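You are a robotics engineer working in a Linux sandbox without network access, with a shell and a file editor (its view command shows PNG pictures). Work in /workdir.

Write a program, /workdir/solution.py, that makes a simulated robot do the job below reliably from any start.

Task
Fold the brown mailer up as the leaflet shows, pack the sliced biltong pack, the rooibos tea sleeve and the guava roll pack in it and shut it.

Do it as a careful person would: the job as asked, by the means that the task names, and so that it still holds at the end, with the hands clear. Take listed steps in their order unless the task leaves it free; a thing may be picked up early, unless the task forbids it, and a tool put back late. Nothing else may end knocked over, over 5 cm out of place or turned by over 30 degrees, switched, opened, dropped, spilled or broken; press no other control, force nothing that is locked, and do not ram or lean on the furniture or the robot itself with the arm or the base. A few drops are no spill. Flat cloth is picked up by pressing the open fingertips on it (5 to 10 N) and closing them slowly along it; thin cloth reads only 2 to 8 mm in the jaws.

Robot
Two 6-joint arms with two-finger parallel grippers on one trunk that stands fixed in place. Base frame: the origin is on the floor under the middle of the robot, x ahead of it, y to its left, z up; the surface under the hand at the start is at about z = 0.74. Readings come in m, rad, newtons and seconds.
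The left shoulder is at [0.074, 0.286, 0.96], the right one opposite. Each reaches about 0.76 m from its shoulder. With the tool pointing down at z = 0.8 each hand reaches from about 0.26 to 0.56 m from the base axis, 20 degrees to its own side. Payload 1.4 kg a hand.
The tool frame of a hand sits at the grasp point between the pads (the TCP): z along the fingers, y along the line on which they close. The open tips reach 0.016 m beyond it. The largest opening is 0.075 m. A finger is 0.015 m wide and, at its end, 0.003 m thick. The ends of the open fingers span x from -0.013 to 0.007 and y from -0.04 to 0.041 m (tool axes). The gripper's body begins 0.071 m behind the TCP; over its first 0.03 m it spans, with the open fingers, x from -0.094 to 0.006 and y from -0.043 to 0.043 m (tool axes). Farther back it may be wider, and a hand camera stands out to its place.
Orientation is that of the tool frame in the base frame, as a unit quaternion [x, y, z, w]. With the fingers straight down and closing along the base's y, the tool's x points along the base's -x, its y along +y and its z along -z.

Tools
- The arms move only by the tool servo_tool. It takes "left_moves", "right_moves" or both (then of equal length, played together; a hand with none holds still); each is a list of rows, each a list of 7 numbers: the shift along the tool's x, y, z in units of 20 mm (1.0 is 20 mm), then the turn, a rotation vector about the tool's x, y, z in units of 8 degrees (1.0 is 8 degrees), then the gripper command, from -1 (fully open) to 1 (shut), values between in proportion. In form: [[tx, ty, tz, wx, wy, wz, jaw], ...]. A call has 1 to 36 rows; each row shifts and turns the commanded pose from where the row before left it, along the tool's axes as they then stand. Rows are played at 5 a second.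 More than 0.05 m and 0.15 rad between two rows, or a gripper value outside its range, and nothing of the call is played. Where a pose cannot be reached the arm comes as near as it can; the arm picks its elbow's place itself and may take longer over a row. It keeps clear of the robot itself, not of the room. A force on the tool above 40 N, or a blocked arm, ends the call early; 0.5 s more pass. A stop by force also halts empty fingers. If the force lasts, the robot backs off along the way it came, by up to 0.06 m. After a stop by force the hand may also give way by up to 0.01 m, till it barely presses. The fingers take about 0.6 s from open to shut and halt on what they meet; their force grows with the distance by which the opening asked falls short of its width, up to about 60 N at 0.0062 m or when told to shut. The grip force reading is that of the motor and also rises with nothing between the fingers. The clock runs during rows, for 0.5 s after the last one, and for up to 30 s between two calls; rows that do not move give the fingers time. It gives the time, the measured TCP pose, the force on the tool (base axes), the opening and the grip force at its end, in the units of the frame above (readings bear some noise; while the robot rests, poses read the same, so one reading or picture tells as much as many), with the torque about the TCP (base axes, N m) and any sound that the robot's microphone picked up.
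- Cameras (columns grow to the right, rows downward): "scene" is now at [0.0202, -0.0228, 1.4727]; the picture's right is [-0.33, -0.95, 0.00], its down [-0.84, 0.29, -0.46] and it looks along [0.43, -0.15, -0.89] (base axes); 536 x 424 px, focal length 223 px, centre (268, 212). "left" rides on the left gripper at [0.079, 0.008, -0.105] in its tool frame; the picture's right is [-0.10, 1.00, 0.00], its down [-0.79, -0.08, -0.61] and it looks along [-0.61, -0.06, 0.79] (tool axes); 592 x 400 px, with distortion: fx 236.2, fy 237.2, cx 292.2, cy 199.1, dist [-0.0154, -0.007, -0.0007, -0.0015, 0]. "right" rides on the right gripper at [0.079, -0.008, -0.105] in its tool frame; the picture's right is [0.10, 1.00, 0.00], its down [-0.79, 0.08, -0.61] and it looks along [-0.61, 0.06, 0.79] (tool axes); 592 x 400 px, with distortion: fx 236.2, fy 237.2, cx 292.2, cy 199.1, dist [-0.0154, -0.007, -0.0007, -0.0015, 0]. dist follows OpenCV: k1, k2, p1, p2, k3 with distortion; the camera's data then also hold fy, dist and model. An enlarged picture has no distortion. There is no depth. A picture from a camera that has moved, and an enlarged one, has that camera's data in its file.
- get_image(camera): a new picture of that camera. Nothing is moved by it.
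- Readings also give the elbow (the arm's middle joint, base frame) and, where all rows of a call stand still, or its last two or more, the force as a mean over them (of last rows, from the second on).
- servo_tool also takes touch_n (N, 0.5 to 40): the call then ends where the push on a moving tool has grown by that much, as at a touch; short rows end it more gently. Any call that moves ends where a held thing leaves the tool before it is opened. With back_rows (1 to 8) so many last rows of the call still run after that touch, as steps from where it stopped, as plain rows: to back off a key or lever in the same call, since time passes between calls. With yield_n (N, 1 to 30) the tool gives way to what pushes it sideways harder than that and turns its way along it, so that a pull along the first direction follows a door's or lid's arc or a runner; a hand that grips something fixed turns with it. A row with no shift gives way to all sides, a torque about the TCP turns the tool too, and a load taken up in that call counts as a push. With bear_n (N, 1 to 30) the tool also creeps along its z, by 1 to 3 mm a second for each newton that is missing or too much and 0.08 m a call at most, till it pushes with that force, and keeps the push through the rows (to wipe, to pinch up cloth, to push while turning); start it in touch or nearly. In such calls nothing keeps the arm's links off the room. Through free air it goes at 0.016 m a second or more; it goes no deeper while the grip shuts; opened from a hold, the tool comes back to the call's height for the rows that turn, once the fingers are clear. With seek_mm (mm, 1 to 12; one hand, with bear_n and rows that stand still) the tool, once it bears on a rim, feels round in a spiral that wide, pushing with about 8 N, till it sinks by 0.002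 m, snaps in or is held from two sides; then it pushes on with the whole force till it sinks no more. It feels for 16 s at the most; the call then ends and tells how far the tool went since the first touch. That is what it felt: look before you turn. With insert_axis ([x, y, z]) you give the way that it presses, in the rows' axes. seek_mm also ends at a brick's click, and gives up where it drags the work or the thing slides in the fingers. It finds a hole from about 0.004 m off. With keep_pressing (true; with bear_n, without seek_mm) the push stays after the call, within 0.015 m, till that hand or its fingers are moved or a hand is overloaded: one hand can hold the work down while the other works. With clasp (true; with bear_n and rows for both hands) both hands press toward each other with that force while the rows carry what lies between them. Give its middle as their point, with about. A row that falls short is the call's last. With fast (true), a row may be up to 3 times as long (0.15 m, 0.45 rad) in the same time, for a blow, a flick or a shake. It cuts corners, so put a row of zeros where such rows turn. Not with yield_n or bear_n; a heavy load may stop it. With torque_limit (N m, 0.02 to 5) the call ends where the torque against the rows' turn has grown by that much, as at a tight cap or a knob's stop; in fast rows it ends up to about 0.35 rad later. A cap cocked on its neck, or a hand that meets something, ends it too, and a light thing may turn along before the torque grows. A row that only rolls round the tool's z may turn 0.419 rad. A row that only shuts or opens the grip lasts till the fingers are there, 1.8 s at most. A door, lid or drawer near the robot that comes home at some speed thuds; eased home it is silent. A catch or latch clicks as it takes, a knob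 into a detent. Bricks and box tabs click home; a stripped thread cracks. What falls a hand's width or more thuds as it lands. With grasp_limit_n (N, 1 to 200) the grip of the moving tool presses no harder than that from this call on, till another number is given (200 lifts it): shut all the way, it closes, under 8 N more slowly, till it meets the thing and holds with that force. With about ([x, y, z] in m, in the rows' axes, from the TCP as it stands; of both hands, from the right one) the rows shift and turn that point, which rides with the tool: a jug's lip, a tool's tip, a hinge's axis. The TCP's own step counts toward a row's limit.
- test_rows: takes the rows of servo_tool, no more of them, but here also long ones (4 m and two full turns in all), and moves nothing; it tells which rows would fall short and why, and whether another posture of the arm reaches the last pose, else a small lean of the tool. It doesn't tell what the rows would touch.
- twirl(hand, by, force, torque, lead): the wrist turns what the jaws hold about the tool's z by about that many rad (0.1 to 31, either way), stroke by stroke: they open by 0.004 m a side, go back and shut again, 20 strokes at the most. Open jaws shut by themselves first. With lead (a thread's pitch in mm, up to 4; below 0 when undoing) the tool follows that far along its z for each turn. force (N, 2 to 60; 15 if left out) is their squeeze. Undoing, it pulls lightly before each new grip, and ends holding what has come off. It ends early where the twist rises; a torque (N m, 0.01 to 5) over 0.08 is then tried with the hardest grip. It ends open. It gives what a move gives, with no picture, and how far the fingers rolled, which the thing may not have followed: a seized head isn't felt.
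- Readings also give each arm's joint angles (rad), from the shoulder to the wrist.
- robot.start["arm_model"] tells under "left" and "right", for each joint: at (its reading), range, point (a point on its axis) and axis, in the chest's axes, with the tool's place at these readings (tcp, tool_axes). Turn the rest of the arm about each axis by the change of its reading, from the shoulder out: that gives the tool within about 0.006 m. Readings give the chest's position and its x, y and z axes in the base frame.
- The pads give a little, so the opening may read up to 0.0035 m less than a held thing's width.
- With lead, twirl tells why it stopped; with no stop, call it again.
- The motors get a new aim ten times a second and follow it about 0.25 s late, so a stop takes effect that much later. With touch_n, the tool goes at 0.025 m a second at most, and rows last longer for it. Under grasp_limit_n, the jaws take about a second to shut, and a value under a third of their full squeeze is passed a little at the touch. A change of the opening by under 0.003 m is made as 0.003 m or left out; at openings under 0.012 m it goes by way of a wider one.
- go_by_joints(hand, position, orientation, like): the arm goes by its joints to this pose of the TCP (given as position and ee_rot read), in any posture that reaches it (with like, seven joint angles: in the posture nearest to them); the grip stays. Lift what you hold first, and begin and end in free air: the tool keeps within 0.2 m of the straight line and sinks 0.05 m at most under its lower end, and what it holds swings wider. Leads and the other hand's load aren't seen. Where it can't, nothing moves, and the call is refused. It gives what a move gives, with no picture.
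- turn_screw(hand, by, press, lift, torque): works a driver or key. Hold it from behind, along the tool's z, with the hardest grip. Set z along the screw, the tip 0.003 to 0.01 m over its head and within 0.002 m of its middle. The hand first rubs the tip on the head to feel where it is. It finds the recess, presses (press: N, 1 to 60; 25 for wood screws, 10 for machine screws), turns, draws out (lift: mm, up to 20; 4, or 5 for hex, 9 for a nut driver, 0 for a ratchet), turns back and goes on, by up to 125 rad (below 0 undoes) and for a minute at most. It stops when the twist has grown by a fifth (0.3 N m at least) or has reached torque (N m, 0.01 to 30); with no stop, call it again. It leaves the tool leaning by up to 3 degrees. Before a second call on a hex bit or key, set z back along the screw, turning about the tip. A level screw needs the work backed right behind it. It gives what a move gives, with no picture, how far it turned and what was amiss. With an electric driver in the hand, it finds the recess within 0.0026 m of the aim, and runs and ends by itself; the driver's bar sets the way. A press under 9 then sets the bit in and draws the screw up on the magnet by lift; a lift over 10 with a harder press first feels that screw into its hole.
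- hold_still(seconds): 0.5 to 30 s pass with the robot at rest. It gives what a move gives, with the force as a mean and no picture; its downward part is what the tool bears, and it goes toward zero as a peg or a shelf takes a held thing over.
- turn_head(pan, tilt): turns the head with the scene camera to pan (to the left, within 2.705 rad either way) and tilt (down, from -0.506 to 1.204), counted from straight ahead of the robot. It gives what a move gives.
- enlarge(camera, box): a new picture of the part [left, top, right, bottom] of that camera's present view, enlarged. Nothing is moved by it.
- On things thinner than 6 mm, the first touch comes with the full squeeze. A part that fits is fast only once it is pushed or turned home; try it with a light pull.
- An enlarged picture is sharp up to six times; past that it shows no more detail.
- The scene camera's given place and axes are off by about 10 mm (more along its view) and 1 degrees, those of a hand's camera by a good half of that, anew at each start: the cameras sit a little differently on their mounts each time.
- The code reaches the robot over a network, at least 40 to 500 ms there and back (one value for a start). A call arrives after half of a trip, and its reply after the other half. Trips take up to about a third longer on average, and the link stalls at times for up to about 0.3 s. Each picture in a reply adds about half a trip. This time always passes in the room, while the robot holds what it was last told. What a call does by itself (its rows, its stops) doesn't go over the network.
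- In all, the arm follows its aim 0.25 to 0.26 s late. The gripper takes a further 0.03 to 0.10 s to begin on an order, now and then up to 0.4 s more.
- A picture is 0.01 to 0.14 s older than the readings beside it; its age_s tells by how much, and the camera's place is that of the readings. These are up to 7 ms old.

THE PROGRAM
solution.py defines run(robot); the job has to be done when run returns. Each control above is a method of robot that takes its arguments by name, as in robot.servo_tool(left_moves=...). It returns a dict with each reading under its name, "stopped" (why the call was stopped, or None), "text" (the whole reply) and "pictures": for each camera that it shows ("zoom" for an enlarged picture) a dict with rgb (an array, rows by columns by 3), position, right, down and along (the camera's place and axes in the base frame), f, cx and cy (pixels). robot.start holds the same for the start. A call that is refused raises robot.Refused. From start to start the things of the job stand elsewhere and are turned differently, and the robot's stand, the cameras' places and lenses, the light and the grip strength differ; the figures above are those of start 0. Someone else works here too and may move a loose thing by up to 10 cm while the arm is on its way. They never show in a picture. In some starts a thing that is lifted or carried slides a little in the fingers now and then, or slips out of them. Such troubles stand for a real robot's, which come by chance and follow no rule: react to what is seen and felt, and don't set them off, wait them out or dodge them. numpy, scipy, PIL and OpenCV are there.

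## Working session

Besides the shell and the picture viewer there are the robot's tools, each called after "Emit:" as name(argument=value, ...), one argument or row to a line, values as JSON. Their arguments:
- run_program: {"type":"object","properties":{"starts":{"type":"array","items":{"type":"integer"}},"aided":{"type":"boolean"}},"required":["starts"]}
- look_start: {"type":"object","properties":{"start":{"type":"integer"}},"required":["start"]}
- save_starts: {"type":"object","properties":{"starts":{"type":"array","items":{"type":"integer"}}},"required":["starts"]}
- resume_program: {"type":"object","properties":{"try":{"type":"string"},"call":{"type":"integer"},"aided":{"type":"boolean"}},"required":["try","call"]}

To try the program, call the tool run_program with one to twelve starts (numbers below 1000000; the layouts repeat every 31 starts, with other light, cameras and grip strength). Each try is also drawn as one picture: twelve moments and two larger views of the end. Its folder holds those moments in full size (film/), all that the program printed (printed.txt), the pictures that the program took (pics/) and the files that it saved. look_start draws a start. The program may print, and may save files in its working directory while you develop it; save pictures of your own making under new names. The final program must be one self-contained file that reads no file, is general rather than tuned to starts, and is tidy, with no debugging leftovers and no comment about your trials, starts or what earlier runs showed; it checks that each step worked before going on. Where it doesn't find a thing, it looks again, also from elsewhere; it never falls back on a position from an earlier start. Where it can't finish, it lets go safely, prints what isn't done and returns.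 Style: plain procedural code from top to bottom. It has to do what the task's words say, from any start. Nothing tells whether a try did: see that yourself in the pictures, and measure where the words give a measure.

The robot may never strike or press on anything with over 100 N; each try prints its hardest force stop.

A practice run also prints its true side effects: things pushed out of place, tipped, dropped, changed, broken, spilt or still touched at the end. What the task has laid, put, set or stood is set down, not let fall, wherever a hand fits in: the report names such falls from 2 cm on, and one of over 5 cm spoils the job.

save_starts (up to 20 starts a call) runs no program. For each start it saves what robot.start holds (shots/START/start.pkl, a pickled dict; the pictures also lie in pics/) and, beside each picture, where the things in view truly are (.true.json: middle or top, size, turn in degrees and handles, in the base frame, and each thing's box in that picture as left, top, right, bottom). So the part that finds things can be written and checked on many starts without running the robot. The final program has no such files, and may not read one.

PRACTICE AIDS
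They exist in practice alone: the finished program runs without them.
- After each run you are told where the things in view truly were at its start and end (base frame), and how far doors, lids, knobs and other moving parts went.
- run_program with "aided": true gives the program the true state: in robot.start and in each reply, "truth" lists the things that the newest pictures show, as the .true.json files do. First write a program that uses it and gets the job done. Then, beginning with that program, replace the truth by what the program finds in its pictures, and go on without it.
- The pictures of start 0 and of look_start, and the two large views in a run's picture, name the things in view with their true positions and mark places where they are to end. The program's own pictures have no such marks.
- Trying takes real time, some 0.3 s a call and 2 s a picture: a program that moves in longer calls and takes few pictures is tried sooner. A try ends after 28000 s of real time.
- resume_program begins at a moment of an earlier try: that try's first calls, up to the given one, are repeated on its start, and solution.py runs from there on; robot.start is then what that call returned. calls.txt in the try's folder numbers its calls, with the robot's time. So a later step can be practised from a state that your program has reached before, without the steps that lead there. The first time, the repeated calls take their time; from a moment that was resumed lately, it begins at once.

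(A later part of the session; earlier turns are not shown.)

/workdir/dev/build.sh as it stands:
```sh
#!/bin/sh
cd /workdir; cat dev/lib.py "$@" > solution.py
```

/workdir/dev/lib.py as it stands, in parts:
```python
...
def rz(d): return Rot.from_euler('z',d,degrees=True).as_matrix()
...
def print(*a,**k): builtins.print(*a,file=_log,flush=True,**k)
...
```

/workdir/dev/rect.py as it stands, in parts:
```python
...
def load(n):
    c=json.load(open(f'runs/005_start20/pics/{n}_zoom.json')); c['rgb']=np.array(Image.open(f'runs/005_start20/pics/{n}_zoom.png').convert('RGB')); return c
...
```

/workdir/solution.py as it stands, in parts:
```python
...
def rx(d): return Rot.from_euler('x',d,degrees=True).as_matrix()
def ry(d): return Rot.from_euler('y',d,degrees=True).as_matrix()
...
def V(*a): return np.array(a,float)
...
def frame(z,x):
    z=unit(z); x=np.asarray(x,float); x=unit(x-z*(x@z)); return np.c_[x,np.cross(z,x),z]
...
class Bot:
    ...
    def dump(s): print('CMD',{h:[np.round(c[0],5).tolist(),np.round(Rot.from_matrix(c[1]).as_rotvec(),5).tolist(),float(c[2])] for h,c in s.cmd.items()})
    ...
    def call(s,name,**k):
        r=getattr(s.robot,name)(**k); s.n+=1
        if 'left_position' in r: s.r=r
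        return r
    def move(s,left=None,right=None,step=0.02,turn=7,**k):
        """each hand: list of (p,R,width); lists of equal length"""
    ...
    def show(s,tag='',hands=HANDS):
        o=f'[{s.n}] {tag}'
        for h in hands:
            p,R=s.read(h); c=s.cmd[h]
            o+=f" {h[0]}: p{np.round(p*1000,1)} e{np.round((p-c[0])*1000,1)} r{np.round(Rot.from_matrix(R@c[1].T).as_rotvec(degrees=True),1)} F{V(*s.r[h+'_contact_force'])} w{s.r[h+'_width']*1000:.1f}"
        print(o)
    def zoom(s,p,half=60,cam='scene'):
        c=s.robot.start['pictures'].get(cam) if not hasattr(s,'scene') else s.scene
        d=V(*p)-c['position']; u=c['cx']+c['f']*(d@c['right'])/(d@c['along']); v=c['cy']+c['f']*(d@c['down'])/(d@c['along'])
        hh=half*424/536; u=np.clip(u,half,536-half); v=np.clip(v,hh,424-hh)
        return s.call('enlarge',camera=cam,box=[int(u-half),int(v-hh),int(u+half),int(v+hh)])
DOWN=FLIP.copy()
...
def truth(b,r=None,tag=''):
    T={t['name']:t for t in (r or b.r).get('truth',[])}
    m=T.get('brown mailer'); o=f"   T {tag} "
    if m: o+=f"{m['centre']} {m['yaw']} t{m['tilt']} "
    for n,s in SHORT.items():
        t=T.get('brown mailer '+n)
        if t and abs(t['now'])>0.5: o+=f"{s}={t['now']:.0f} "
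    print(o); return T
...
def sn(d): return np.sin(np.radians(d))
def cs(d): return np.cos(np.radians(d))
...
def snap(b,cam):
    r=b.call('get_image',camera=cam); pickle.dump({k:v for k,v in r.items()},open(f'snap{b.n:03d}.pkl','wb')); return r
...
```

```bash
cd /workdir; cat > dev/e5.py <<'E'
def part(b,n): return [t for t in b.r['truth'] if t['name']==('brown mailer '+n).strip()][0]
def run(robot):
    b=Bot(robot)
    b.move(left=(V(0.33,0.2,0.88),DOWN,0.0),right=(V(0.33,-0.3,0.88),DOWN,0.0),step=0.04)
    b.call('turn_head',pan=0,tilt=1.1); b.scene=b.call('get_image',camera='scene')['pictures']['scene']
    c=V(0,0,0.016)
    if part(b,'')['centre'][0]<0.36:
        RL=frame(V(0,-0.7,-1),V(-1,0,0))
        b.move(left=[(V(0.43,0.03,0.80),RL,0.0),(V(0.43,0.03,0.73),RL,0.0)],step=0.03); b.show('hold')
        R=rx(20)@DOWN; hy=-0.107; L=0.057; name='right back ear'
        def at(y,z): return (V(0.43,y,z)-R@c,R,0.0)
        def arc(ph,r): return at(hy-r*cs(ph),0.743+r*sn(ph))
        b.move(right=[at(hy-L-0.012,0.78),at(hy-L-0.012,0.734)],step=0.025); b.show('down',['right'])
        b.move(right=at(hy-L+0.018,0.737),step=0.005); b.show('in',['right']); truth(b)
        b.move(right=[at(hy-L+0.02,0.752),arc(35,0.045),arc(55,0.043)],step=0.005); b.show('up',['right']); truth(b)
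        b.zoom(V(0.43,-0.1,0.76),60); rr=0.042; away=at(hy-0.07,0.765); back=at(hy-0.05,0.76)
    else:
        RL=frame(V(-0.2,-0.7,-1),V(-1,0,0))
        b.move(left=[(V(0.44,0.0,0.80),RL,0.0),(V(0.44,0.0,0.73),RL,0.0)],step=0.03); b.show('hold')
        R=ry(-20)@rx(15)@frame(V(0,0,-1),V(0,-1,0)); y=-0.055; hx=0.3445-0.012; name='front wall'
        def at(x,z): return (V(x+0.013,y,z-0.007)-R@c,R,0.0)
        def arc(ph,r): return at(hx-r*cs(ph),0.743+r*sn(ph))
        b.move(right=[at(0.262,0.80),at(0.262,0.735)],step=0.025,turn=8); b.show('down',['right'])
        snap(b,'right')
        b.move(left=[(V(0.41,0.0,0.728),RL,0.0)],step=0.006); b.show('drag'); truth(b)
        snap(b,'right')
        b.move(right=[at(0.272,0.74),at(0.275,0.755),arc(27,0.06),arc(47,0.06)],step=0.005); b.show('up',['right']); truth(b)
        snap(b,'right'); rr=0.052; away=at(0.265,0.775); back=at(0.285,0.765)
    if part(b,name)['now']<20: return
    for ph in (70,90,110,130,150):
        b.move(right=[arc(a,rr) for a in range(70,ph+1,20)],step=0.02); b.show(f'{ph}',['right']); truth(b)
        b.move(right=[arc(a,rr) for a in range(ph,60,-20)]+[away],step=0.02); truth(b,tag='rel')
        b.call('hold_still',seconds=2); truth(b,tag='rel+2')
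        b.move(right=[back],step=0.02)
    b.call('hold_still',seconds=10); truth(b,tag='rel+10')
    snap(b,'right')
    b.dump()
E
dev/build.sh dev/e5.py; sed -i "s/if part(b,name)\['now'\]<20: return//" solution.py; python3 dev/dry.py 29;python3 dev/dry.py 20; dev/build.sh dev/e5.py
```

```text
call 5: margin {'right': np.float64(0.61)} gap 0.007 [ 1.01   0.465  2.44  -0.173 -0.143  0.637]
call 7: margin {'left': np.float64(0.52)} gap 0.007 [-0.441  1.191  1.143  0.69  -0.62   0.427]
call 9: margin {'right': np.float64(0.62)} gap 0.011 [ 1.     0.461  2.432 -0.163 -0.139  0.646]
dry: calls 32
dry: calls 30
```

Emit:
run_program(
  starts=[20,29],
  aided=true,
)

```text
start 20: the program ran to its end; ended at 15 s after 8 calls; force stops 0; side effects: home parcel back is still touched; picture: runs/013_start20/film.png
truly, at the start (base frame, m): brown mailer middle [0.338, -0.005, 0.741], turned -90.0 degrees; sliced biltong pack middle [0.489, 0.254, 0.748], turned 97.0 degrees; brown mailer inside top [0.342, -0.005, 0.743], turned -90.0 degrees; rooibos tea sleeve middle [0.555, -0.252, 0.749], turned 84.0 degrees; guava roll pack middle [0.264, -0.362, 0.748], turned -164.0 degrees; brown mailer right inner wall middle [0.338, -0.224, 0.741], turned to 0.0 degrees (shut 90.0, open 0.0); brown mailer right wall top middle [0.338, -0.185, 0.741], turned to 0.0 degrees (shut 90.0, open 0.0); brown mailer right outer wall middle [0.338, -0.145, 0.741], turned to -0.0 degrees (shut 90.0, open 0.0); brown mailer right front ear middle [0.241, -0.132, 0.741], turned to -0.0 degrees (shut 90.0, open 0.0); brown mailer right back ear middle [0.435, -0.132, 0.741], turned to 0.0 degrees (shut 90.0, open 0.0); brown mailer left front ear middle [0.241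, 0.123, 0.741], turned to -0.0 degrees (shut 90.0, open 0.0); brown mailer left outer wall middle [0.338, 0.135, 0.741], turned to 0.0 degrees (shut 90.0, open 0.0); brown mailer front wall middle [0.24, -0.005, 0.741], turned to 0.0 degrees (shut 90.0, open 0.0); brown mailer left wall top middle [0.338, 0.175, 0.741], turned to 0.0 degrees (shut 90.0, open 0.0); brown mailer left inner wall middle [0.338, 0.214, 0.741], turned to 0.0 degrees (shut 90.0, open 0.0); brown mailer right lid wing middle [0.533, -0.124, 0.741], turned to 0.0 degrees (shut 90.0, open 0.0)
truly, at the end (base frame, m): brown mailer middle [0.341, -0.013, 0.741], turned -90.0 degrees; sliced biltong pack middle [0.489, 0.254, 0.748], turned 97.0 degrees; brown mailer inside top [0.345, -0.013, 0.743], turned -90.0 degrees; rooibos tea sleeve middle [0.555, -0.252, 0.749], turned 84.0 degrees; guava roll pack middle [0.264, -0.362, 0.748], turned -164.0 degrees; brown mailer right back ear middle [0.437, -0.141, 0.742], turned to 0.7 degrees (shut 90.0, open 0.0); brown mailer back wall middle [0.439, -0.013, 0.741], turned to -0.0 degrees (shut 90.0, open 0.0); brown mailer left back ear middle [0.438, 0.115, 0.742], turned to 0.1 degrees (shut 90.0, open 0.0); brown mailer right outer wall middle [0.34, -0.153, 0.742], turned to 0.0 degrees (shut 90.0, open 0.0); brown mailer right wall top middle [0.34, -0.192, 0.742], turned to 0.0 degrees (shut 90.0, open 0.0); brown mailer lid middle [0.535, -0.013, 0.741], turned to 0.0 degrees (shut 90.0, open 0.0); brown mailer right lid wing middle [0.535, -0.133, 0.742], turned to 0.1 degrees (shut 90.0, open 0.0); brown mailer left lid wing middle [0.536, 0.106, 0.742], turned to 0.1 degrees (shut 90.0, open 0.0); brown mailer right inner wall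 middle [0.34, -0.232, 0.742], turned to 0.0 degrees (shut 90.0, open 0.0); brown mailer left outer wall middle [0.341, 0.127, 0.742], turned to 0.0 degrees (shut 90.0, open 0.0); brown mailer left wall top middle [0.341, 0.167, 0.742], turned to -0.0 degrees (shut 90.0, open 0.0)
truly, parts that move: brown mailer right inner wall turns from 90 (shut) to 0 (open) degrees: 0 at the start, 0 to 0 on the way, 0 at the end; brown mailer right wall top turns from 90 (shut) to 0 (open) degrees: 0 at the start, 0 to 0 on the way, 0 at the end; brown mailer right outer wall turns from 90 (shut) to 0 (open) degrees: -0 at the start, -0 to -0 on the way, 0 at the end; brown mailer right front ear turns from 90 (shut) to 0 (open) degrees: -0 at the start, -0 to -0 on the way, -0 at the end; brown mailer right back ear turns from 90 (shut) to 0 (open) degrees: 0 at the start, 0 to 0.7 on the way, 0.7 at the end; brown mailer left front ear turns from 90 (shut) to 0 (open) degrees: -0 at the start, -0 to -0 on the way, -0 at the end; brown mailer left outer wall turns from 90 (shut) to 0 (open) degrees: 0 at the start, 0 to 0 on the way, 0 at the end; brown mailer front wall turns from 90 (shut) to 0 (open) degrees: 0 at the start, 0 to 0 on the way, 0 at the end

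start 29: the program ran to its end; ended at 17 s after 10 calls; force stops 0; side effects: home parcel is still touched; picture: runs/013_start29/film.png
truly, at the start (base frame, m): brown mailer middle [0.405, -0.014, 0.741], turned -89.0 degrees; sliced biltong pack middle [0.619, 0.365, 0.748], turned -82.0 degrees; brown mailer inside top [0.409, -0.014, 0.743], turned -89.0 degrees; rooibos tea sleeve middle [0.627, -0.298, 0.749], turned 152.0 degrees; guava roll pack middle [0.371, -0.407, 0.748], turned -63.0 degrees; brown mailer left front ear middle [0.306, 0.111, 0.741], turned to -0.0 degrees (shut 90.0, open 0.0); brown mailer left outer wall middle [0.402, 0.126, 0.741], turned to 0.0 degrees (shut 90.0, open 0.0); brown mailer left wall top middle [0.401, 0.165, 0.741], turned to 0.0 degrees (shut 90.0, open 0.0); brown mailer right front ear middle [0.312, -0.144, 0.741], turned to -0.0 degrees (shut 90.0, open 0.0); brown mailer front wall middle [0.308, -0.017, 0.741], turned to 0.0 degrees (shut 90.0, open 0.0); brown mailer left inner wall middle [0.4, 0.205, 0.741], turned to 0.0 degrees (shut 90.0, open 0.0); brown mailer right outer wall middle [0.409, -0.154, 0.741], turned to -0.0 degrees (shut 90.0, open 0.0); brown mailer right wall top middle [0.41, -0.194, 0.741], turned to 0.0 degrees (shut 90.0, open 0.0); brown mailer left back ear middle [0.499, 0.116, 0.741], turned to 0.0 degrees (shut 90.0, open 0.0); brown mailer right inner wall middle [0.411, -0.233, 0.741], turned to 0.0 degrees (shut 90.0, open 0.0); brown mailer back wall middle [0.504, -0.012, 0.741], turned to -0.0 degrees (shut 90.0, open 0.0)
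truly, at the end (base frame, m): brown mailer middle [0.4, -0.026, 0.741], turned -88.0 degrees; sliced biltong pack middle [0.619, 0.365, 0.748], turned -82.0 degrees; brown mailer inside top [0.404, -0.026, 0.743], turned -88.0 degrees; rooibos tea sleeve middle [0.627, -0.298, 0.749], turned 152.0 degrees; guava roll pack middle [0.371, -0.407, 0.748], turned -63.0 degrees; brown mailer back wall middle [0.498, -0.023, 0.741], turned to 0.0 degrees (shut 90.0, open 0.0); brown mailer front wall middle [0.303, -0.029, 0.742], turned to 0.0 degrees (shut 90.0, open 0.0); brown mailer left back ear middle [0.493, 0.104, 0.742], turned to 0.0 degrees (shut 90.0, open 0.0); brown mailer left outer wall middle [0.396, 0.114, 0.742], turned to 0.0 degrees (shut 90.0, open 0.0); brown mailer right front ear middle [0.308, -0.157, 0.742], turned to -0.0 degrees (shut 90.0, open 0.0); brown mailer left front ear middle [0.3, 0.099, 0.742], turned to -0.0 degrees (shut 90.0, open 0.0); brown mailer lid middle [0.595, -0.02, 0.741], turned to -0.0 degrees (shut 90.0, open 0.0); brown mailer left wall top middle [0.395, 0.154, 0.742], turned to -0.0 degrees (shut 90.0, open 0.0); brown mailer right back ear middle [0.501, -0.151, 0.742], turned to 0.0 degrees (shut 90.0, open 0.0); brown mailer right outer wall middle [0.405, -0.166, 0.741], turned to 0.0 degrees (shut 90.0, open 0.0); brown mailer left lid wing middle [0.591, 0.099, 0.742], turned to 0.0 degrees (shut 90.0, open 0.0)
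truly, parts that move: brown mailer left front ear turns from 90 (shut) to 0 (open) degrees: -0 at the start, -0 to -0 on the way, -0 at the end; brown mailer left outer wall turns from 90 (shut) to 0 (open) degrees: 0 at the start, 0 to 0 on the way, 0 at the end; brown mailer left wall top turns from 90 (shut) to 0 (open) degrees: 0 at the start, 0 to 0 on the way, -0 at the end; brown mailer right front ear turns from 90 (shut) to 0 (open) degrees: -0 at the start, -0 to -0 on the way, -0 at the end; brown mailer front wall turns from 90 (shut) to 0 (open) degrees: 0 at the start, 0 to 0 on the way, 0 at the end; brown mailer left inner wall turns from 90 (shut) to 0 (open) degrees: 0 at the start, 0 to 0 on the way, 0 at the end; brown mailer right outer wall turns from 90 (shut) to 0 (open) degrees: -0 at the start, -0 to -0 on the way, 0 at the end; brown mailer right wall top turns from 90 (shut) to 0 (open) degrees: 0 at the start, 0 to 0 on the way, 0 at the end
```

```bash
cd /workdir; ls runs | tail -3; for r in $(ls runs | tail -2); do cat runs/$r/log.txt | cut -c1-150; done
```

```text
012_start29
013_start20
013_start29
[4] hold l: p[434.9  26.2 756.8] e[ 4.9 -3.8 26.8] r[-2.6 -0.7 -0.4] F[-2.8  3.2  9.2] w0.0 r: p[ 331.1 -298.1  883.9] e[1.1 1.9 3.9] r[ 0.1 -0.9  0.1
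[5] down r: p[ 434.4 -184.1  755.9] e[ 4.4 -2.6  6.9] r[-0.5 -1.  -0.2] F[ 0.1 -0.4  0.9] w0.0
[6] in r: p[ 432.2 -168.4  756.1] e[  2.2 -16.9   4.1] r[-2.5 -0.4 -0.8] F[-2.4 -4.3  3.2] w0.0
   T  [0.341, -0.013, 0.741] -90.0 t0 
[7] up r: p[ 428.1 -141.9  784.4] e[-1.9 -4.8 -8.9] r[-1.2  0.7 -0.2] F[ 0.1 -0.8 -0.7] w0.0
   T  [0.341, -0.013, 0.741] -90.0 t0 RBe=1 
[4] hold l: p[441.7   0.5 753.3] e[ 1.7  0.5 23.3] r[-1.8  0.   0.1] F[-3.1  3.1  5.4] w0.0 r: p[ 329.  -299.2  881.3] e[-1.   0.8  1.3] r[-0.2 -0.3 -
[5] down r: p[269.8 -59.4 745.9] e[ 0.1 -0.3  3.4] r[ 0.2  0.2 -0.4] F[-0.2 -0.2  1.7] w0.0
[7] drag l: p[434.1  -7.1 752.8] e[24.1 -7.1 24.8] r[-4.8 -3.3  1. ] F[6.  1.7 6. ] w0.0 r: p[269.7 -59.3 745.9] e[-0.  -0.2  3.4] r[ 0.2  0.2 -0.4] F
   T  [0.401, -0.026, 0.741] -88.0 t0 
[9] up r: p[296.3 -62.9 789.1] e[-3.  -3.8 -5.3] r[-0.7  0.4 -0.3] F[-0.9 -0.1 -2.1] w0.0
   T  [0.4, -0.026, 0.741] -88.0 t0 
```

```bash
cd /workdir; cat > dev/col.py <<'E'
import pickle,json,numpy as np,cv2
np.set_printoptions(precision=2,suppress=True,linewidth=200)
def pix(c,P):
    q=(np.array(P)-c['position'])@np.c_[c['right'],c['down'],c['along']]
    return c['cx']+c['f']*q[0]/q[2],c['cy']+c['f']*q[1]/q[2]
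out={}
for s in range(31):
    st=pickle.load(open(f'shots/{s}/start.pkl','rb'))
    for cam in ('scene','left','right'):
        c=st['pictures'][cam]; im=cv2.GaussianBlur(c['rgb'].astype(np.float32),(0,0),1)+4
        L=np.log(im); u=L[...,0]-L[...,2]; v=2*L[...,1]-L[...,0]-L[...,2]; y=im.mean(2)
        m=(u<-0.2)&(y>35); 
        if m.sum()>2000: out.setdefault((cam=='scene','blue'),[]).append([np.median(u[m]),np.median(v[m]),np.median(y[m])])
        for t in json.load(open(f'shots/{s}/pics/000_{cam}.true.json'))['things']:
            n=t['name']
            if n in('brown mailer','guava roll pack','rooibos tea sleeve','sliced biltong pack'):
                l,tp,r,bt=t['box']; w,h=r-l,bt-tp
                sl=(slice(tp+h//3,bt-h//3+1),slice(l+w//3,r-w//3+1))
                if w>12 and h>12: out.setdefault((cam=='scene',n),[]).append([np.median(u[sl]),np.median(v[sl]),np.median(y[sl])])
for k,v in sorted(out.items()): print(k,len(v),'u',np.percentile(np.array(v)[:,0],[0,10,50,90,100]),'v',np.percentile(np.array(v)[:,1],[0,10,50,90,100]),'y',np.percentile(np.array(v)[:,2],[0,10,50,90,100]))
E
python3 dev/col.py
```

```text
numpy/_core/fromnumeric.py:3860: RuntimeWarning: Mean of empty slice.
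  return _methods._mean(a, axis=axis, dtype=dtype,
numpy/_core/_methods.py:144: RuntimeWarning: invalid value encountered in divide
  ret = ret.dtype.type(ret / rcount)
Traceback (most recent call last):
  File "/workdir/dev/col.py", line 17, in <module>
    l,tp,r,bt=t['box']; w,h=r-l,bt-tp
              ~^^^^^^^
KeyError: 'box'
```

```bash
cd /workdir; sed -i "s/if n in('brown mailer',/if 'box' in t and n in('brown mailer',/; s/np.percentile/np.nanpercentile/g" dev/col.py; python3 dev/col.py 2>/dev/null
```

```text
(False, 'blue') 62 u [-0.58 -0.51 -0.4  -0.31 -0.23] v [0.02 0.06 0.09 0.13 0.2 ] y [ 79.43  95.22 116.37 135.66 163.71]
(False, 'brown mailer') 62 u [0.03 0.32 0.42 0.53 0.64] v [0.02 0.1  0.13 0.18 0.23] y [ 20.19 126.32 147.27 168.28 198.85]
(False, 'guava roll pack') 55 u [-0.55  0.26  0.47  0.63  0.89] v [-0.41 -0.28 -0.19 -0.15  0.13] y [ 84.03 124.37 149.54 170.55 191.95]
(False, 'rooibos tea sleeve') 57 u [-0.36  0.52  0.7   0.93  1.29] v [-0.58 -0.48 -0.41 -0.32  0.09] y [ 21.83  94.37 119.29 147.59 170.22]
(False, 'sliced biltong pack') 52 u [-0.51  0.17  0.3   0.46  0.54] v [-0.    0.07  0.12  0.18  0.25] y [ 11.86  33.49  69.66 101.63 120.11]
(True, 'blue') 31 u [-0.52 -0.46 -0.39 -0.32 -0.28] v [0.01 0.05 0.09 0.13 0.16] y [ 65.94  85.64 114.27 139.19 143.63]
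(True, 'brown mailer') 31 u [0.25 0.34 0.41 0.53 0.61] v [0.07 0.1  0.14 0.17 0.21] y [ 48.78 124.75 149.04 175.47 194.38]
(True, 'guava roll pack') 31 u [0.1  0.33 0.52 0.66 0.9 ] v [-0.38 -0.33 -0.23 -0.15 -0.02] y [ 27.12  83.63 134.45 169.24 204.59]
(True, 'rooibos tea sleeve') 28 u [0.31 0.4  0.59 0.76 0.89] v [-0.44 -0.41 -0.31 -0.19  0.01] y [ 28.97  61.66 124.79 156.26 179.85]
(True, 'sliced biltong pack') 28 u [0.05 0.18 0.33 0.46 0.56] v [-0.01  0.07  0.13  0.19  0.25] y [ 35.15  65.82  84.07 112.88 132.12]
```

```bash
cd /workdir; cat > dev/vis.py <<'E'
from scipy.spatial import cKDTree
TABLE=0.740
THICK=0.0028
def _mirror(half): return half+[(-x,y) for x,y in half[::-1]]
def _panels():
    P={'base':(None,None,None,_mirror([(103.2,-61.5),(103.2,61.5)])),
       'front':('base',(0,-61.5),(-1,0),_mirror([(0,-122.5),(5,-123.5),(9.5,-128),(11,-133),(100.4,-133),(100.4,-61.5)])),
       'back':('base',(0,61.5),(1,0),_mirror([(100.4,61.5),(100.4,134.4)])),
       'lid':('back',(0,134.4),(1,0),_mirror([(92,134.4),(92,253.7)])),
       'flap':('lid',(0,253.7),(1,0),_mirror([(87,253.7),(87,300),(85.5,308),(81,314.5),(74.5,319),(67,320.4)]))}
    ear=[(100,65),(154,65),(157,68),(157,116.5),(132.5,129.5),(100,132)]
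    for side,s in (('L',-1),('R',1)):
        for name,parent,x,pts in (
            ('outer','base',103.2,[(103.2,-62.7),(176.3,-62.7),(176.3,62.7),(103.2,62.7)]),
            ('top',side+'outer',176.3,[(176.3,-58.5),(183.2,-58.5),(183.2,58.5),(176.3,58.5)]),
            ('inner',side+'top',183.2,[(183.2,-58.5),(253.6,-55.5),(253.6,55.5),(183.2,58.5)]),
            ('fear','front',100,[(x,-y) for x,y in ear]),('bear','back',100,ear),
            ('wing','lid',92,[(92,137.5),(103,139.5),(117,145.5),(131,155.5),(144,169.5),(155.6,187.5),(155.6,224),(92,246)])):
            P[side+name]=(parent,(s*x,0),(0,-s),[(s*x,y) for x,y in pts])
    return P
PANELS=_panels()
SLOTS=[[(s*94.3,t*19.5),(s*99,t*19.5),(s*99,t*45),(s*94.3,t*45)] for s in (-1,1) for t in (-1,1)]
def panel_poses(box):
    """name -> (R,t), from the flat blank's coordinates (m) to the base frame"""
    T={}
    for name,(parent,at,axis,_) in PANELS.items():
        if parent is None: T[name]=(rz(box['yaw']),V(box['x'],box['y'],TABLE+THICK/2)); continue
        R,t=T[parent]; a=box.get(name,0.)
        if a:
            Q=cv2.Rodrigues(V(*axis,0)*np.radians(a))[0]; h=V(*at,0)/1000
            R,t=R@Q,t+R@(h-Q@h)
        T[name]=(R,t)
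    return T
def _rim(pts,step=2.5):
    pts=np.array(pts,float); P=[];D=[]
    for a,b in zip(pts,np.roll(pts,-1,0)):
        L=np.linalg.norm(b-a)
        if L<0.5: continue
        n=max(1,round(L/step)); P.append(a+(b-a)*((np.arange(n)+0.5)/n)[:,None]); D.append(np.tile((b-a)/L,(n,1)))
    P,D=np.vstack(P),np.vstack(D); z=np.zeros((len(P),1))
    return np.hstack([P/1000,z]),np.hstack([D,z])
RIMS={n:_rim(p[3]) for n,p in PANELS.items()}
RIMS['base']=tuple(np.vstack(a) for a in zip(RIMS['base'],*[_rim(s) for s in SLOTS]))
def camera(pic):
    rgb=np.ascontiguousarray(pic['rgb']); K=np.array([[pic['f'],0,pic['cx']-0.5],[0,pic.get('fy',pic['f']),pic['cy']-0.5],[0,0,1]])
    if 'dist' in pic: rgb=cv2.undistort(rgb,K,np.array(pic['dist'],float))
    U,_,W=np.linalg.svd(np.c_[pic['right'],pic['down'],pic['along']])
    return {'rgb':rgb,'K':K,'R':U@W,'p':V(*pic['position'])}
def project(cam,P):
    q=(P-cam['p'])@cam['R']@cam['K'].T
    return q[...,:2]/np.maximum(q[...,2:],1e-3),q[...,2]
def colours(cam):
    if 'warm' not in cam:
        im=cv2.GaussianBlur(cam['rgb'].astype(np.float32),(0,0),0.8); L=np.log(im+6)
        cam['warm']=L[...,0]-L[...,2]; cam['green']=2*L[...,1]-L[...,0]-L[...,2]; cam['light']=im.mean(2); cam['rb']=im[...,0]-im[...,2]
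    return cam['warm'],cam['green'],cam['light']
def sample(im,uv): return cv2.remap(im,uv[:,:1].astype(np.float32),uv[:,1:].astype(np.float32),cv2.INTER_LINEAR,borderMode=cv2.BORDER_REPLICATE)[:,0]
def card_edges(cam):
    if 'edges' in cam: return cam['edges']
    warm,green,light=colours(cam); rb=cam['rb']
    gx,gy=cv2.Sobel(rb,cv2.CV_32F,1,0)/8,cv2.Sobel(rb,cv2.CV_32F,0,1)/8; g=np.hypot(gx,gy)
    v,u=np.nonzero(g[3:-3,3:-3]>3); v+=3; u+=3
    k=np.nonzero(warm[v,u]>-0.25)[0][:32000]; u,v=u[k],v[k]
    uv=np.c_[u,v].astype(float); n=-np.c_[gx[v,u],gy[v,u]]/g[v,u][:,None]
    a,b,c=sample(g,uv-n),g[v,u],sample(g,uv+n)
    ok=(b>=a)&(b>c); uv+=n*np.clip((a-c)/(2*np.minimum(a-2*b+c,-1e-3)),-0.5,0.5)[:,None]
    for d in (2.5,4.5): ok&=(sample(warm,uv-d*n)>0.12)&(sample(green,uv-d*n)>-0.04)&(sample(light,uv-d*n)>30)
    ok&=np.min([sample(warm,uv+d*n) for d in (2,3.5,5,7)],0)<-0.12
    cam['edges']=uv[ok],n[ok]
    return cam['edges']
def _draw(mask,cam,P,value):
    z=(P-cam['p'])@cam['R'][:,2]-0.01; Q=[]
    for i in range(len(P)):
        j=(i+1)%len(P)
        if z[i]>0: Q.append(P[i])
        if z[i]*z[j]<0: Q.append(P[i]+(P[j]-P[i])*z[i]/(z[i]-z[j]))
    if len(Q)>2: cv2.fillPoly(mask,[np.round(project(cam,np.array(Q))[0]*16).astype(np.int32)],value,shift=4)
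def outline(cam,box,skip=()):
    """points of the box's outline in this view: panel, flat coordinates, pixel, outward normal"""
    T=panel_poses(box); mask=np.zeros(cam['rgb'].shape[:2],np.uint8); names=[];flat=[];uv=[];nn=[];dep=[]
    for name,(R,t) in T.items():
        face=V(0,0,THICK/2*np.sign((cam['p']-t)@R[:,2]))
        _draw(mask,cam,(np.c_[np.array(PANELS[name][3])/1000,np.zeros(len(PANELS[name][3]))]+face)@R.T+t,1)
        if name=='base':
            for s in SLOTS: _draw(mask,cam,(np.c_[np.array(s)/1000,np.zeros(4)]+face)@R.T+t,0)
        if name in skip: continue
        P,D=RIMS[name]; a,z=project(cam,(P+face)@R.T+t); d=project(cam,(P+face+D*1e-3)@R.T+t)[0]-a
        names+=[name]*len(P); flat.append(P+face); uv.append(a); dep.append(z); nn.append(np.c_[d[:,1],-d[:,0]]/(np.linalg.norm(d,axis=1)[:,None]+1e-9))
    names,flat,uv,nn,dep=np.array(names),np.vstack(flat),np.vstack(uv),np.vstack(nn),np.concatenate(dep)
    H,W=mask.shape; ok=(dep>0.02)&(uv>-40).all(1)&(uv[:,0]<W+40)&(uv[:,1]<H+40)
    m=mask.astype(np.float32); a,b=sample(m,uv+1.8*nn),sample(m,uv-1.8*nn)
    nn[a>b]*=-1; ok&=abs(a-b)>0.5
    return names[ok],flat[ok],uv[ok],nn[ok],mask
def place(names,flat,box):
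    T=panel_poses(box); P=np.empty_like(flat)
    for n in set(names): k=names==n; P[k]=flat[k]@T[n][0].T+T[n][1]
    return P
def shifted(cam,d,pivot):
    Q=cv2.Rodrigues(np.radians(d[3:]))[0]
    return dict(cam,R=Q@cam['R'],p=pivot+Q@(cam['p']-pivot)+d[:3])
def fit(cam,box,free,cam_sigma=None,pivot=None,scales=(20,12,8,5,3,2,1.5,1,1),skip=()):
    """free: {box parameter: sigma}; cam_sigma: (m, degrees)"""
    E,N=card_edges(cam); keys=list(free); nb=len(keys); pivot=cam['p'] if pivot is None else pivot
    sig=V(*[free[k] for k in keys],*([cam_sigma[0]]*3+[cam_sigma[1]]*3 if cam_sigma else [])); x=np.zeros(len(sig))
    def state(x):
        d=x*sig
        return (shifted(cam,d[nb:],pivot) if cam_sigma else cam),dict(box,**{k:box.get(k,0.)+v for k,v in zip(keys,d)})
    H=np.eye(len(x)); good=0
    for scale in scales:
        c,b=state(x); names,flat,uv,nn,_=outline(c,b,skip)
        if len(uv)<10 or len(E)<10: break
        w=2*scale+4; dist,j=cKDTree(np.c_[uv,nn*w]).query(np.c_[E,N*w]); k=dist<3*scale+4; j=j[k]
        if k.sum()<10: break
        res=((uv[j]-E[k])*nn[j]).sum(1); J=np.empty((len(j),len(x))); P=place(names[j],flat[j],b)
        for i in range(len(x)):
            c2,b2=state(x+np.eye(len(x))[i]*0.01)
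            J[:,i]=((project(c2,place(names[j],flat[j],b2) if i<nb else P)[0]-uv[j])*nn[j]).sum(1)/0.01
        wt=1/(1+(res/scale)**2)**2/(9*scale**2)
        H=J.T@(J*wt[:,None])+np.eye(len(x)); x=x-np.linalg.solve(H,J.T@(wt*res)+x); good=int((abs(res)<1.5).sum())
    c,b=state(x)
    return {'cam':c,'box':b,'good':good,'edges':len(E),'cov':np.linalg.inv(H)*np.outer(sig,sig),'d':x*sig}
def overlay(cam,box,scale=1):
    im=cv2.resize(cam['rgb'],None,fx=scale,fy=scale,interpolation=cv2.INTER_CUBIC)
    for u,v in card_edges(cam)[0]: cv2.circle(im,(int((u+.5)*scale),int((v+.5)*scale)),0,(0,255,0),-1)
    for u,v in outline(cam,box)[2]: cv2.circle(im,(int((u+.5)*scale),int((v+.5)*scale)),0 if scale<1.5 else 1,(255,0,0),-1)
    return im
E
cat > dev/e6.py <<'E'
def run(robot):
    b=Bot(robot)
    m=[t for t in b.r['truth'] if t['name']=='brown mailer'][0]; cx,cy,_=m['centre']
    b.move(left=(V(0.33,0.33,0.9),DOWN,0.0),right=(V(0.33,-0.33,0.9),DOWN,0.0),step=0.04)
    b.call('turn_head',pan=0,tilt=1.1); b.scene=b.call('get_image',camera='scene')['pictures']['scene']
    r=b.zoom(V(cx+0.06,cy,0.74),100); pickle.dump(r,open('zoom.pkl','wb'))
    log=[]
    def rec(h,tag):
        r=b.call('get_image',camera=h); log.append((h,tag,[np.array(c) for c in b.cmd[h]],r))
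    for h,s in (('left',1),('right',-1)):
        def pose(x,y,z,lean_x,lean_y,camdir,w=0.0): return (V(x,s*y,z),frame(V(lean_x,-s*lean_y,-1),V(cs(camdir),s*sn(camdir),0)),w)
        for a in ((0.33,0.12,0.86,0,0,180),(0.42,0.05,0.86,0,0,180),(0.33,0.12,0.86,0,0,180),(0.36,0.15,0.82,0,0.5,180),(0.40,0.15,0.82,0,0.6,90),(0.40,0.05,0.82,0.3,0.3,90),(0.48,0.10,0.84,0.5,0.2,120),
                  (0.45,0.15,0.84,-0.2,0.2,45),(0.32,0.18,0.80,0.2,0.3,135),(0.33,0.08,0.84,0,0.9,180),(0.42,0.10,0.80,0.7,0.3,170),(0.36,0.15,0.82,0,0.5,180)):
            b.move(**{h:pose(*a)},step=0.04,turn=8); rec(h,'free')
        b.move(**{h:pose(cx,0.08+s*cy,0.79,0,0.0,120)},step=0.04,turn=8); rec(h,'free')
        for dx,dy,z in ((0,0,0.745),(0,0,0.72),(-0.025,0,0.72),(0,0,0.72),(0,0.025,0.72),(0,-0.025,0.72),(0,0,0.72),(0,0,0.79)):
            b.move(**{h:pose(cx+dx,0.08+s*cy+dy,z,0,0.0,120)},step=0.015); rec(h,'press'); b.show('',[h]); truth(b)
        b.move(**{h:[pose(0.33,0.33,0.9,0,0,180)]},step=0.04,turn=8)
    pickle.dump(log,open('cal.pkl','wb'))
E
dev/build.sh dev/e6.py; python3 dev/dry.py 29;python3 dev/dry.py 21; python3 dev/dry.py 1
```

```text
call 19: margin {'left': np.float64(0.05)} gap 0.115 [-0.361  0.689  1.438  1.131 -0.251 -2.01 ]
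call 62: margin {'right': np.float64(0.05)} gap 0.115 [0.361 0.689 1.438 1.131 0.251 2.01 ]
dry: calls 90
call 19: margin {'left': np.float64(0.05)} gap 0.115 [-0.361  0.689  1.438  1.131 -0.251 -2.01 ]
call 62: margin {'right': np.float64(0.05)} gap 0.115 [0.361 0.689 1.438 1.131 0.251 2.01 ]
dry: calls 90
call 19: margin {'left': np.float64(0.05)} gap 0.115 [-0.361  0.689  1.438  1.131 -0.251 -2.01 ]
call 62: margin {'right': np.float64(0.05)} gap 0.115 [0.361 0.689 1.438 1.131 0.251 2.01 ]
dry: calls 90
```

```bash
cd /workdir; sed -i 's/(0.45,0.15,0.84,-0.2,0.2,45)/(0.45,0.15,0.84,-0.2,0.2,55)/' dev/e6.py; dev/build.sh dev/e6.py; python3 dev/dry.py 29
```

```text
dry: calls 90
```

Emit:
run_program(
  starts=[29,21,1],
  aided=true,
)

```text
start 29: the program ran to its end; ended at 92 s after 90 calls; force stops 0; side effects: none; picture: runs/014_start29/film.png
truly, at the start (base frame, m): brown mailer middle [0.405, -0.014, 0.741], turned -89.0 degrees; sliced biltong pack middle [0.619, 0.365, 0.748], turned -82.0 degrees; brown mailer inside top [0.409, -0.014, 0.743], turned -89.0 degrees; rooibos tea sleeve middle [0.627, -0.298, 0.749], turned 152.0 degrees; guava roll pack middle [0.371, -0.407, 0.748], turned -63.0 degrees; brown mailer left front ear middle [0.306, 0.111, 0.741], turned to -0.0 degrees (shut 90.0, open 0.0); brown mailer left outer wall middle [0.402, 0.126, 0.741], turned to 0.0 degrees (shut 90.0, open 0.0); brown mailer left wall top middle [0.401, 0.165, 0.741], turned to 0.0 degrees (shut 90.0, open 0.0); brown mailer right front ear middle [0.312, -0.144, 0.741], turned to -0.0 degrees (shut 90.0, open 0.0); brown mailer front wall middle [0.308, -0.017, 0.741], turned to 0.0 degrees (shut 90.0, open 0.0);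 brown mailer left inner wall middle [0.4, 0.205, 0.741], turned to 0.0 degrees (shut 90.0, open 0.0); brown mailer right outer wall middle [0.409, -0.154, 0.741], turned to -0.0 degrees (shut 90.0, open 0.0); brown mailer right wall top middle [0.41, -0.194, 0.741], turned to 0.0 degrees (shut 90.0, open 0.0); brown mailer left back ear middle [0.499, 0.116, 0.741], turned to 0.0 degrees (shut 90.0, open 0.0); brown mailer right inner wall middle [0.411, -0.233, 0.741], turned to 0.0 degrees (shut 90.0, open 0.0); brown mailer back wall middle [0.504, -0.012, 0.741], turned to -0.0 degrees (shut 90.0, open 0.0)
truly, at the end (base frame, m): brown mailer middle [0.406, -0.014, 0.741], turned -89.0 degrees; sliced biltong pack middle [0.619, 0.365, 0.748], turned -82.0 degrees; brown mailer inside top [0.41, -0.014, 0.743], turned -89.0 degrees; rooibos tea sleeve middle [0.627, -0.298, 0.749], turned 152.0 degrees; guava roll pack middle [0.371, -0.407, 0.748], turned -63.0 degrees; brown mailer right inner wall middle [0.411, -0.233, 0.742], turned to -0.0 degrees (shut 90.0, open 0.0); brown mailer left inner wall middle [0.4, 0.205, 0.742], turned to -0.0 degrees (shut 90.0, open 0.0); brown mailer right wall top middle [0.41, -0.194, 0.742], turned to -0.0 degrees (shut 90.0, open 0.0); brown mailer left wall top middle [0.401, 0.165, 0.742], turned to -0.0 degrees (shut 90.0, open 0.0); brown mailer right front ear middle [0.312, -0.144, 0.742], turned to 0.0 degrees (shut 90.0, open 0.0); brown mailer right outer wall middle [0.409, -0.154, 0.742], turned to 0.0 degrees (shut 90.0, open 0.0); brown mailer left outer wall middle [0.402, 0.126, 0.742], turned to 0.0 degrees (shut 90.0, open 0.0); brown mailer left front ear middle [0.306, 0.111, 0.742], turned to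 0.0 degrees (shut 90.0, open 0.0); brown mailer right back ear middle [0.505, -0.14, 0.742], turned to 0.0 degrees (shut 90.0, open 0.0); brown mailer left back ear middle [0.499, 0.116, 0.742], turned to 0.0 degrees (shut 90.0, open 0.0); brown mailer front wall middle [0.308, -0.017, 0.742], turned to 0.0 degrees (shut 90.0, open 0.0)
truly, parts that move: brown mailer left front ear turns from 90 (shut) to 0 (open) degrees: -0 at the start, -0 to -0 on the way, 0 at the end; brown mailer left outer wall turns from 90 (shut) to 0 (open) degrees: 0 at the start, 0 to 0 on the way, 0 at the end; brown mailer left wall top turns from 90 (shut) to 0 (open) degrees: 0 at the start, 0 to 0 on the way, -0 at the end; brown mailer right front ear turns from 90 (shut) to 0 (open) degrees: -0 at the start, -0 to -0 on the way, 0 at the end; brown mailer front wall turns from 90 (shut) to 0 (open) degrees: 0 at the start, 0 to 0 on the way, 0 at the end; brown mailer left inner wall turns from 90 (shut) to 0 (open) degrees: 0 at the start, 0 to 0 on the way, -0 at the end; brown mailer right outer wall turns from 90 (shut) to 0 (open) degrees: -0 at the start, -0 to -0 on the way, 0 at the end; brown mailer right wall top turns from 90 (shut) to 0 (open) degrees: 0 at the start, 0 to 0 on the way, -0 at the end

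start 21: the program ran to its end; ended at 91 s after 90 calls; force stops 0; side effects: none; picture: runs/014_start21/film.png
truly, at the start (base frame, m): brown mailer middle [0.354, -0.049, 0.741], turned -76.0 degrees; sliced biltong pack middle [0.349, 0.402, 0.748], turned 150.0 degrees; brown mailer inside top [0.358, -0.048, 0.743], turned -76.0 degrees; rooibos tea sleeve middle [0.243, -0.285, 0.749], turned -177.0 degrees; guava roll pack middle [0.477, -0.331, 0.748], turned 67.0 degrees; brown mailer left front ear middle [0.23, 0.052, 0.741], turned to -0.0 degrees (shut 90.0, open 0.0); brown mailer left outer wall middle [0.321, 0.087, 0.741], turned to 0.0 degrees (shut 90.0, open 0.0); brown mailer left wall top middle [0.311, 0.125, 0.741], turned to 0.0 degrees (shut 90.0, open 0.0); brown mailer right front ear middle [0.291, -0.196, 0.741], turned to -0.0 degrees (shut 90.0, open 0.0); brown mailer front wall middle [0.259, -0.073, 0.741], turned to 0.0 degrees (shut 90.0, open 0.0); brown mailer left inner wall middle [0.302, 0.163, 0.741], turned to 0.0 degrees (shut 90.0, open 0.0); brown mailer right outer wall middle [0.388, -0.185, 0.741], turned to -0.0 degrees (shut 90.0, open 0.0); brown mailer left back ear middle [0.418, 0.098, 0.741], turned to 0.0 degrees (shut 90.0, open 0.0); brown mailer right wall top middle [0.397, -0.224, 0.741], turned to 0.0 degrees (shut 90.0, open 0.0); brown mailer right inner wall middle [0.407, -0.262, 0.741], turned to 0.0 degrees (shut 90.0, open 0.0); brown mailer back wall middle [0.45, -0.026, 0.741], turned to -0.0 degrees (shut 90.0, open 0.0)
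truly, at the end (base frame, m): brown mailer middle [0.354, -0.049, 0.741], turned -76.0 degrees; sliced biltong pack middle [0.349, 0.402, 0.748], turned 150.0 degrees; brown mailer inside top [0.358, -0.048, 0.743], turned -76.0 degrees; rooibos tea sleeve middle [0.243, -0.285, 0.749], turned -177.0 degrees; guava roll pack middle [0.477, -0.331, 0.748], turned 67.0 degrees; brown mailer right inner wall middle [0.407, -0.262, 0.742], turned to 0.0 degrees (shut 90.0, open 0.0); brown mailer right wall top middle [0.397, -0.224, 0.742], turned to 0.0 degrees (shut 90.0, open 0.0); brown mailer right front ear middle [0.291, -0.196, 0.742], turned to 0.5 degrees (shut 90.0, open 0.0); brown mailer right outer wall middle [0.388, -0.185, 0.742], turned to 0.1 degrees (shut 90.0, open 0.0); brown mailer left inner wall middle [0.302, 0.163, 0.742], turned to -0.0 degrees (shut 90.0, open 0.0); brown mailer left wall top middle [0.311, 0.125, 0.742], turned to -0.0 degrees (shut 90.0, open 0.0); brown mailer right back ear middle [0.479, -0.15, 0.742], turned to 0.0 degrees (shut 90.0, open 0.0); brown mailer left outer wall middle [0.321, 0.087, 0.742], turned to 0.0 degrees (shut 90.0, open 0.0); brown mailer left back ear middle [0.418, 0.098, 0.742], turned to 0.0 degrees (shut 90.0, open 0.0); brown mailer front wall middle [0.259, -0.073, 0.742], turned to 0.0 degrees (shut 90.0, open 0.0); brown mailer left lid wing middle [0.515, 0.113, 0.742], turned to 0.0 degrees (shut 90.0, open 0.0)
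truly, parts that move: brown mailer left front ear turns from 90 (shut) to 0 (open) degrees: -0 at the start, -0 to -0 on the way, 0 at the end; brown mailer left outer wall turns from 90 (shut) to 0 (open) degrees: 0 at the start, 0 to 0 on the way, 0 at the end; brown mailer left wall top turns from 90 (shut) to 0 (open) degrees: 0 at the start, 0 to 0 on the way, -0 at the end; brown mailer right front ear turns from 90 (shut) to 0 (open) degrees: -0 at the start, -0 to 0.5 on the way, 0.5 at the end; brown mailer front wall turns from 90 (shut) to 0 (open) degrees: 0 at the start, 0 to 0 on the way, 0 at the end; brown mailer left inner wall turns from 90 (shut) to 0 (open) degrees: 0 at the start, 0 to 0 on the way, -0 at the end; brown mailer right outer wall turns from 90 (shut) to 0 (open) degrees: -0 at the start, -0 to 0.1 on the way, 0.1 at the end; brown mailer left back ear turns from 90 (shut) to 0 (open) degrees: 0 at the start, 0 to 0 on the way, 0 at the end

start 1: the program ran to its end; ended at 88 s after 90 calls; force stops 0; side effects: none; picture: runs/014_start1/film.png
truly, at the start (base frame, m): brown mailer middle [0.389, 0.039, 0.741], turned -75.0 degrees; sliced biltong pack middle [0.335, 0.503, 0.748], turned -155.0 degrees; brown mailer inside top [0.393, 0.04, 0.743], turned -75.0 degrees; rooibos tea sleeve middle [0.583, -0.203, 0.749], turned -106.0 degrees; guava roll pack middle [0.344, -0.294, 0.748], turned 34.0 degrees; brown mailer left outer wall middle [0.352, 0.174, 0.741], turned to 0.0 degrees (shut 90.0, open 0.0); brown mailer left wall top middle [0.342, 0.213, 0.741], turned to 0.0 degrees (shut 90.0, open 0.0); brown mailer right front ear middle [0.329, -0.109, 0.741], turned to -0.0 degrees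 (shut 90.0, open 0.0); brown mailer right wall top middle [0.436, -0.134, 0.741], turned to 0.0 degrees (shut 90.0, open 0.0); brown mailer right inner wall middle [0.447, -0.172, 0.741], turned to 0.0 degrees (shut 90.0, open 0.0); brown mailer left inner wall middle [0.332, 0.251, 0.741], turned to 0.0 degrees (shut 90.0, open 0.0); brown mailer left back ear middle [0.449, 0.188, 0.741], turned to 0.0 degrees (shut 90.0, open 0.0); brown mailer left front ear middle [0.262, 0.137, 0.741], turned to -0.0 degrees (shut 90.0, open 0.0); brown mailer right outer wall middle [0.426, -0.096, 0.741], turned to -0.0 degrees (shut 90.0, open 0.0); brown mailer back wall middle [0.484, 0.065, 0.741], turned to -0.0 degrees (shut 90.0, open 0.0); brown mailer front wall middle [0.295, 0.014, 0.741], turned to 0.0 degrees (shut 90.0, open 0.0)
truly, at the end (base frame, m): brown mailer middle [0.389, 0.039, 0.741], turned -75.0 degrees; sliced biltong pack middle [0.335, 0.503, 0.748], turned -155.0 degrees; brown mailer inside top [0.393, 0.04, 0.743], turned -75.0 degrees; rooibos tea sleeve middle [0.583, -0.203, 0.749], turned -106.0 degrees; guava roll pack middle [0.344, -0.294, 0.748], turned 34.0 degrees; brown mailer left inner wall middle [0.332, 0.251, 0.742], turned to -0.0 degrees (shut 90.0, open 0.0); brown mailer left wall top middle [0.342, 0.213, 0.742], turned to -0.0 degrees (shut 90.0, open 0.0); brown mailer left outer wall middle [0.353, 0.174, 0.742], turned to 0.0 degrees (shut 90.0, open 0.0); brown mailer left back ear middle [0.449, 0.188, 0.742], turned to 0.0 degrees (shut 90.0, open 0.0); brown mailer right inner wall middle [0.447, -0.172, 0.742], turned to 0.0 degrees (shut 90.0, open 0.0); brown mailer left front ear middle [0.262, 0.137, 0.742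], turned to 0.0 degrees (shut 90.0, open 0.0); brown mailer right front ear middle [0.329, -0.109, 0.742], turned to 0.6 degrees (shut 90.0, open 0.0); brown mailer right wall top middle [0.436, -0.134, 0.742], turned to 0.0 degrees (shut 90.0, open 0.0); brown mailer left lid wing middle [0.546, 0.205, 0.742], turned to 0.0 degrees (shut 90.0, open 0.0); brown mailer right outer wall middle [0.426, -0.096, 0.742], turned to 0.1 degrees (shut 90.0, open 0.0); brown mailer back wall middle [0.484, 0.065, 0.742], turned to 0.0 degrees (shut 90.0, open 0.0)
truly, parts that move: brown mailer left outer wall turns from 90 (shut) to 0 (open) degrees: 0 at the start, 0 to 0 on the way, 0 at the end; brown mailer left wall top turns from 90 (shut) to 0 (open) degrees: 0 at the start, 0 to 0 on the way, -0 at the end; brown mailer right front ear turns from 90 (shut) to 0 (open) degrees: -0 at the start, -0 to 0.6 on the way, 0.6 at the end; brown mailer right wall top turns from 90 (shut) to 0 (open) degrees: 0 at the start, 0 to 0 on the way, 0 at the end; brown mailer right inner wall turns from 90 (shut) to 0 (open) degrees: 0 at the start, 0 to 0 on the way, 0 at the end; brown mailer left inner wall turns from 90 (shut) to 0 (open) degrees: 0 at the start, 0 to 0 on the way, -0 at the end; brown mailer left back ear turns from 90 (shut) to 0 (open) degrees: 0 at the start, 0 to 0 on the way, 0 at the end; brown mailer left front ear turns from 90 (shut) to 0 (open) degrees: -0 at the start, -0 to -0 on the way, 0 at the end
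```

```bash
cd /workdir; ls runs | tail -3; cat runs/014_start29/log.txt | cut -c1-120
```

```text
014_start1
014_start21
014_start29
[32]  l: p[407.9  63.  760.4] e[ 2.9 -3.  15.4] r[-0.9 -0.6  0.6] F[-2.   0.8  6.2] w0.0
   T  [0.405, -0.014, 0.741] -89.0 t0 
[34]  l: p[407.7  62.5 759.3] e[ 2.7 -3.5 39.3] r[-0.7 -0.5  0.5] F[-2.1  0.8 14.5] w0.0
   T  [0.405, -0.014, 0.741] -89.0 t0 
[36]  l: p[405.2  61.1 759.7] e[25.2 -4.9 39.7] r[-0.9 -4.8  0.5] F[ 2.4  0.3 15.8] w0.0
   T  [0.405, -0.014, 0.741] -89.0 t0 
[38]  l: p[408.1  63.6 759. ] e[ 3.1 -2.4 39. ] r[ 0.5 -1.9  0.4] F[-3.6  1.4 14.6] w0.0
   T  [0.405, -0.014, 0.741] -89.0 t0 
[40]  l: p[408.7  66.7 759.3] e[  3.7 -24.3  39.3] r[-3.4 -1.5  0.3] F[-0.2 -3.4 16.9] w0.0
   T  [0.405, -0.014, 0.741] -89.0 t0 
[42]  l: p[407.4  59.6 759.5] e[ 2.4 18.6 39.5] r[3.3 0.5 0.6] F[-2.7  5.2 14.2] w0.0
   T  [0.406, -0.014, 0.741] -89.0 t0 
[44]  l: p[408.6  63.2 759.5] e[ 3.6 -2.8 39.5] r[ 1.  -1.2  0.4] F[ 1.5 -1.5 15.8] w0.0
   T  [0.406, -0.014, 0.741] -89.0 t0 
[46]  l: p[402.4  68.2 781.9] e[-2.6  2.2 -8.1] r[1.  0.6 0.3] F[-0.8  0.5 -1.3] w0.0
   T  [0.405, -0.014, 0.741] -89.0 t0 
[75]  r: p[408.4 -91.1 756.2] e[ 3.4  2.9 11.2] r[ 0.7 -0.7 -0.4] F[-1.9 -1.5  2.5] w0.0
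   T  [0.405, -0.014, 0.741] -89.0 t0 
[77]  r: p[408.6 -91.8 756.1] e[ 3.6  2.2 36.1] r[ 0.4 -0.9 -0.4] F[-3.8 -1.1 14.5] w0.0
   T  [0.405, -0.014, 0.741] -89.0 t0 
[79]  r: p[405.8 -92.1 753.7] e[25.8  1.9 33.7] r[-0.  -5.2  0.2] F[ 1.  -0.5 16.9] w0.0
   T  [0.405, -0.014, 0.741] -89.0 t0 
[81]  r: p[409.1 -92.2 755.6] e[ 4.1  1.8 35.6] r[-1.3 -2.1  0.2] F[-5.3 -2.1 14.4] w0.0
   T  [0.406, -0.014, 0.741] -89.0 t0 
[83]  r: p[409.4 -94.6 754.8] e[ 4.4 24.4 34.8] r[ 3.2 -1.9  0.1] F[-2.1  4.7 17.1] w0.0
   T  [0.406, -0.014, 0.741] -89.0 t0 
[85]  r: p[407.8 -88.9 756.7] e[  2.8 -19.9  36.7] r[-4.1 -0.8  0.2] F[-4.7 -5.8 14.6] w0.0
   T  [0.406, -0.014, 0.741] -89.0 t0 
[87]  r: p[409.1 -92.2 756. ] e[ 4.1  1.8 36. ] r[-1.9 -1.6  0.3] F[-1.7  1.  16. ] w0.0
   T  [0.406, -0.014, 0.741] -89.0 t0 
[89]  r: p[401.3 -96.6 782.5] e[-3.7 -2.6 -7.5] r[-1.1  0.4 -0.2] F[-1.2  0.   0.1] w0.0
   T  [0.406, -0.014, 0.741] -89.0 t0 
```

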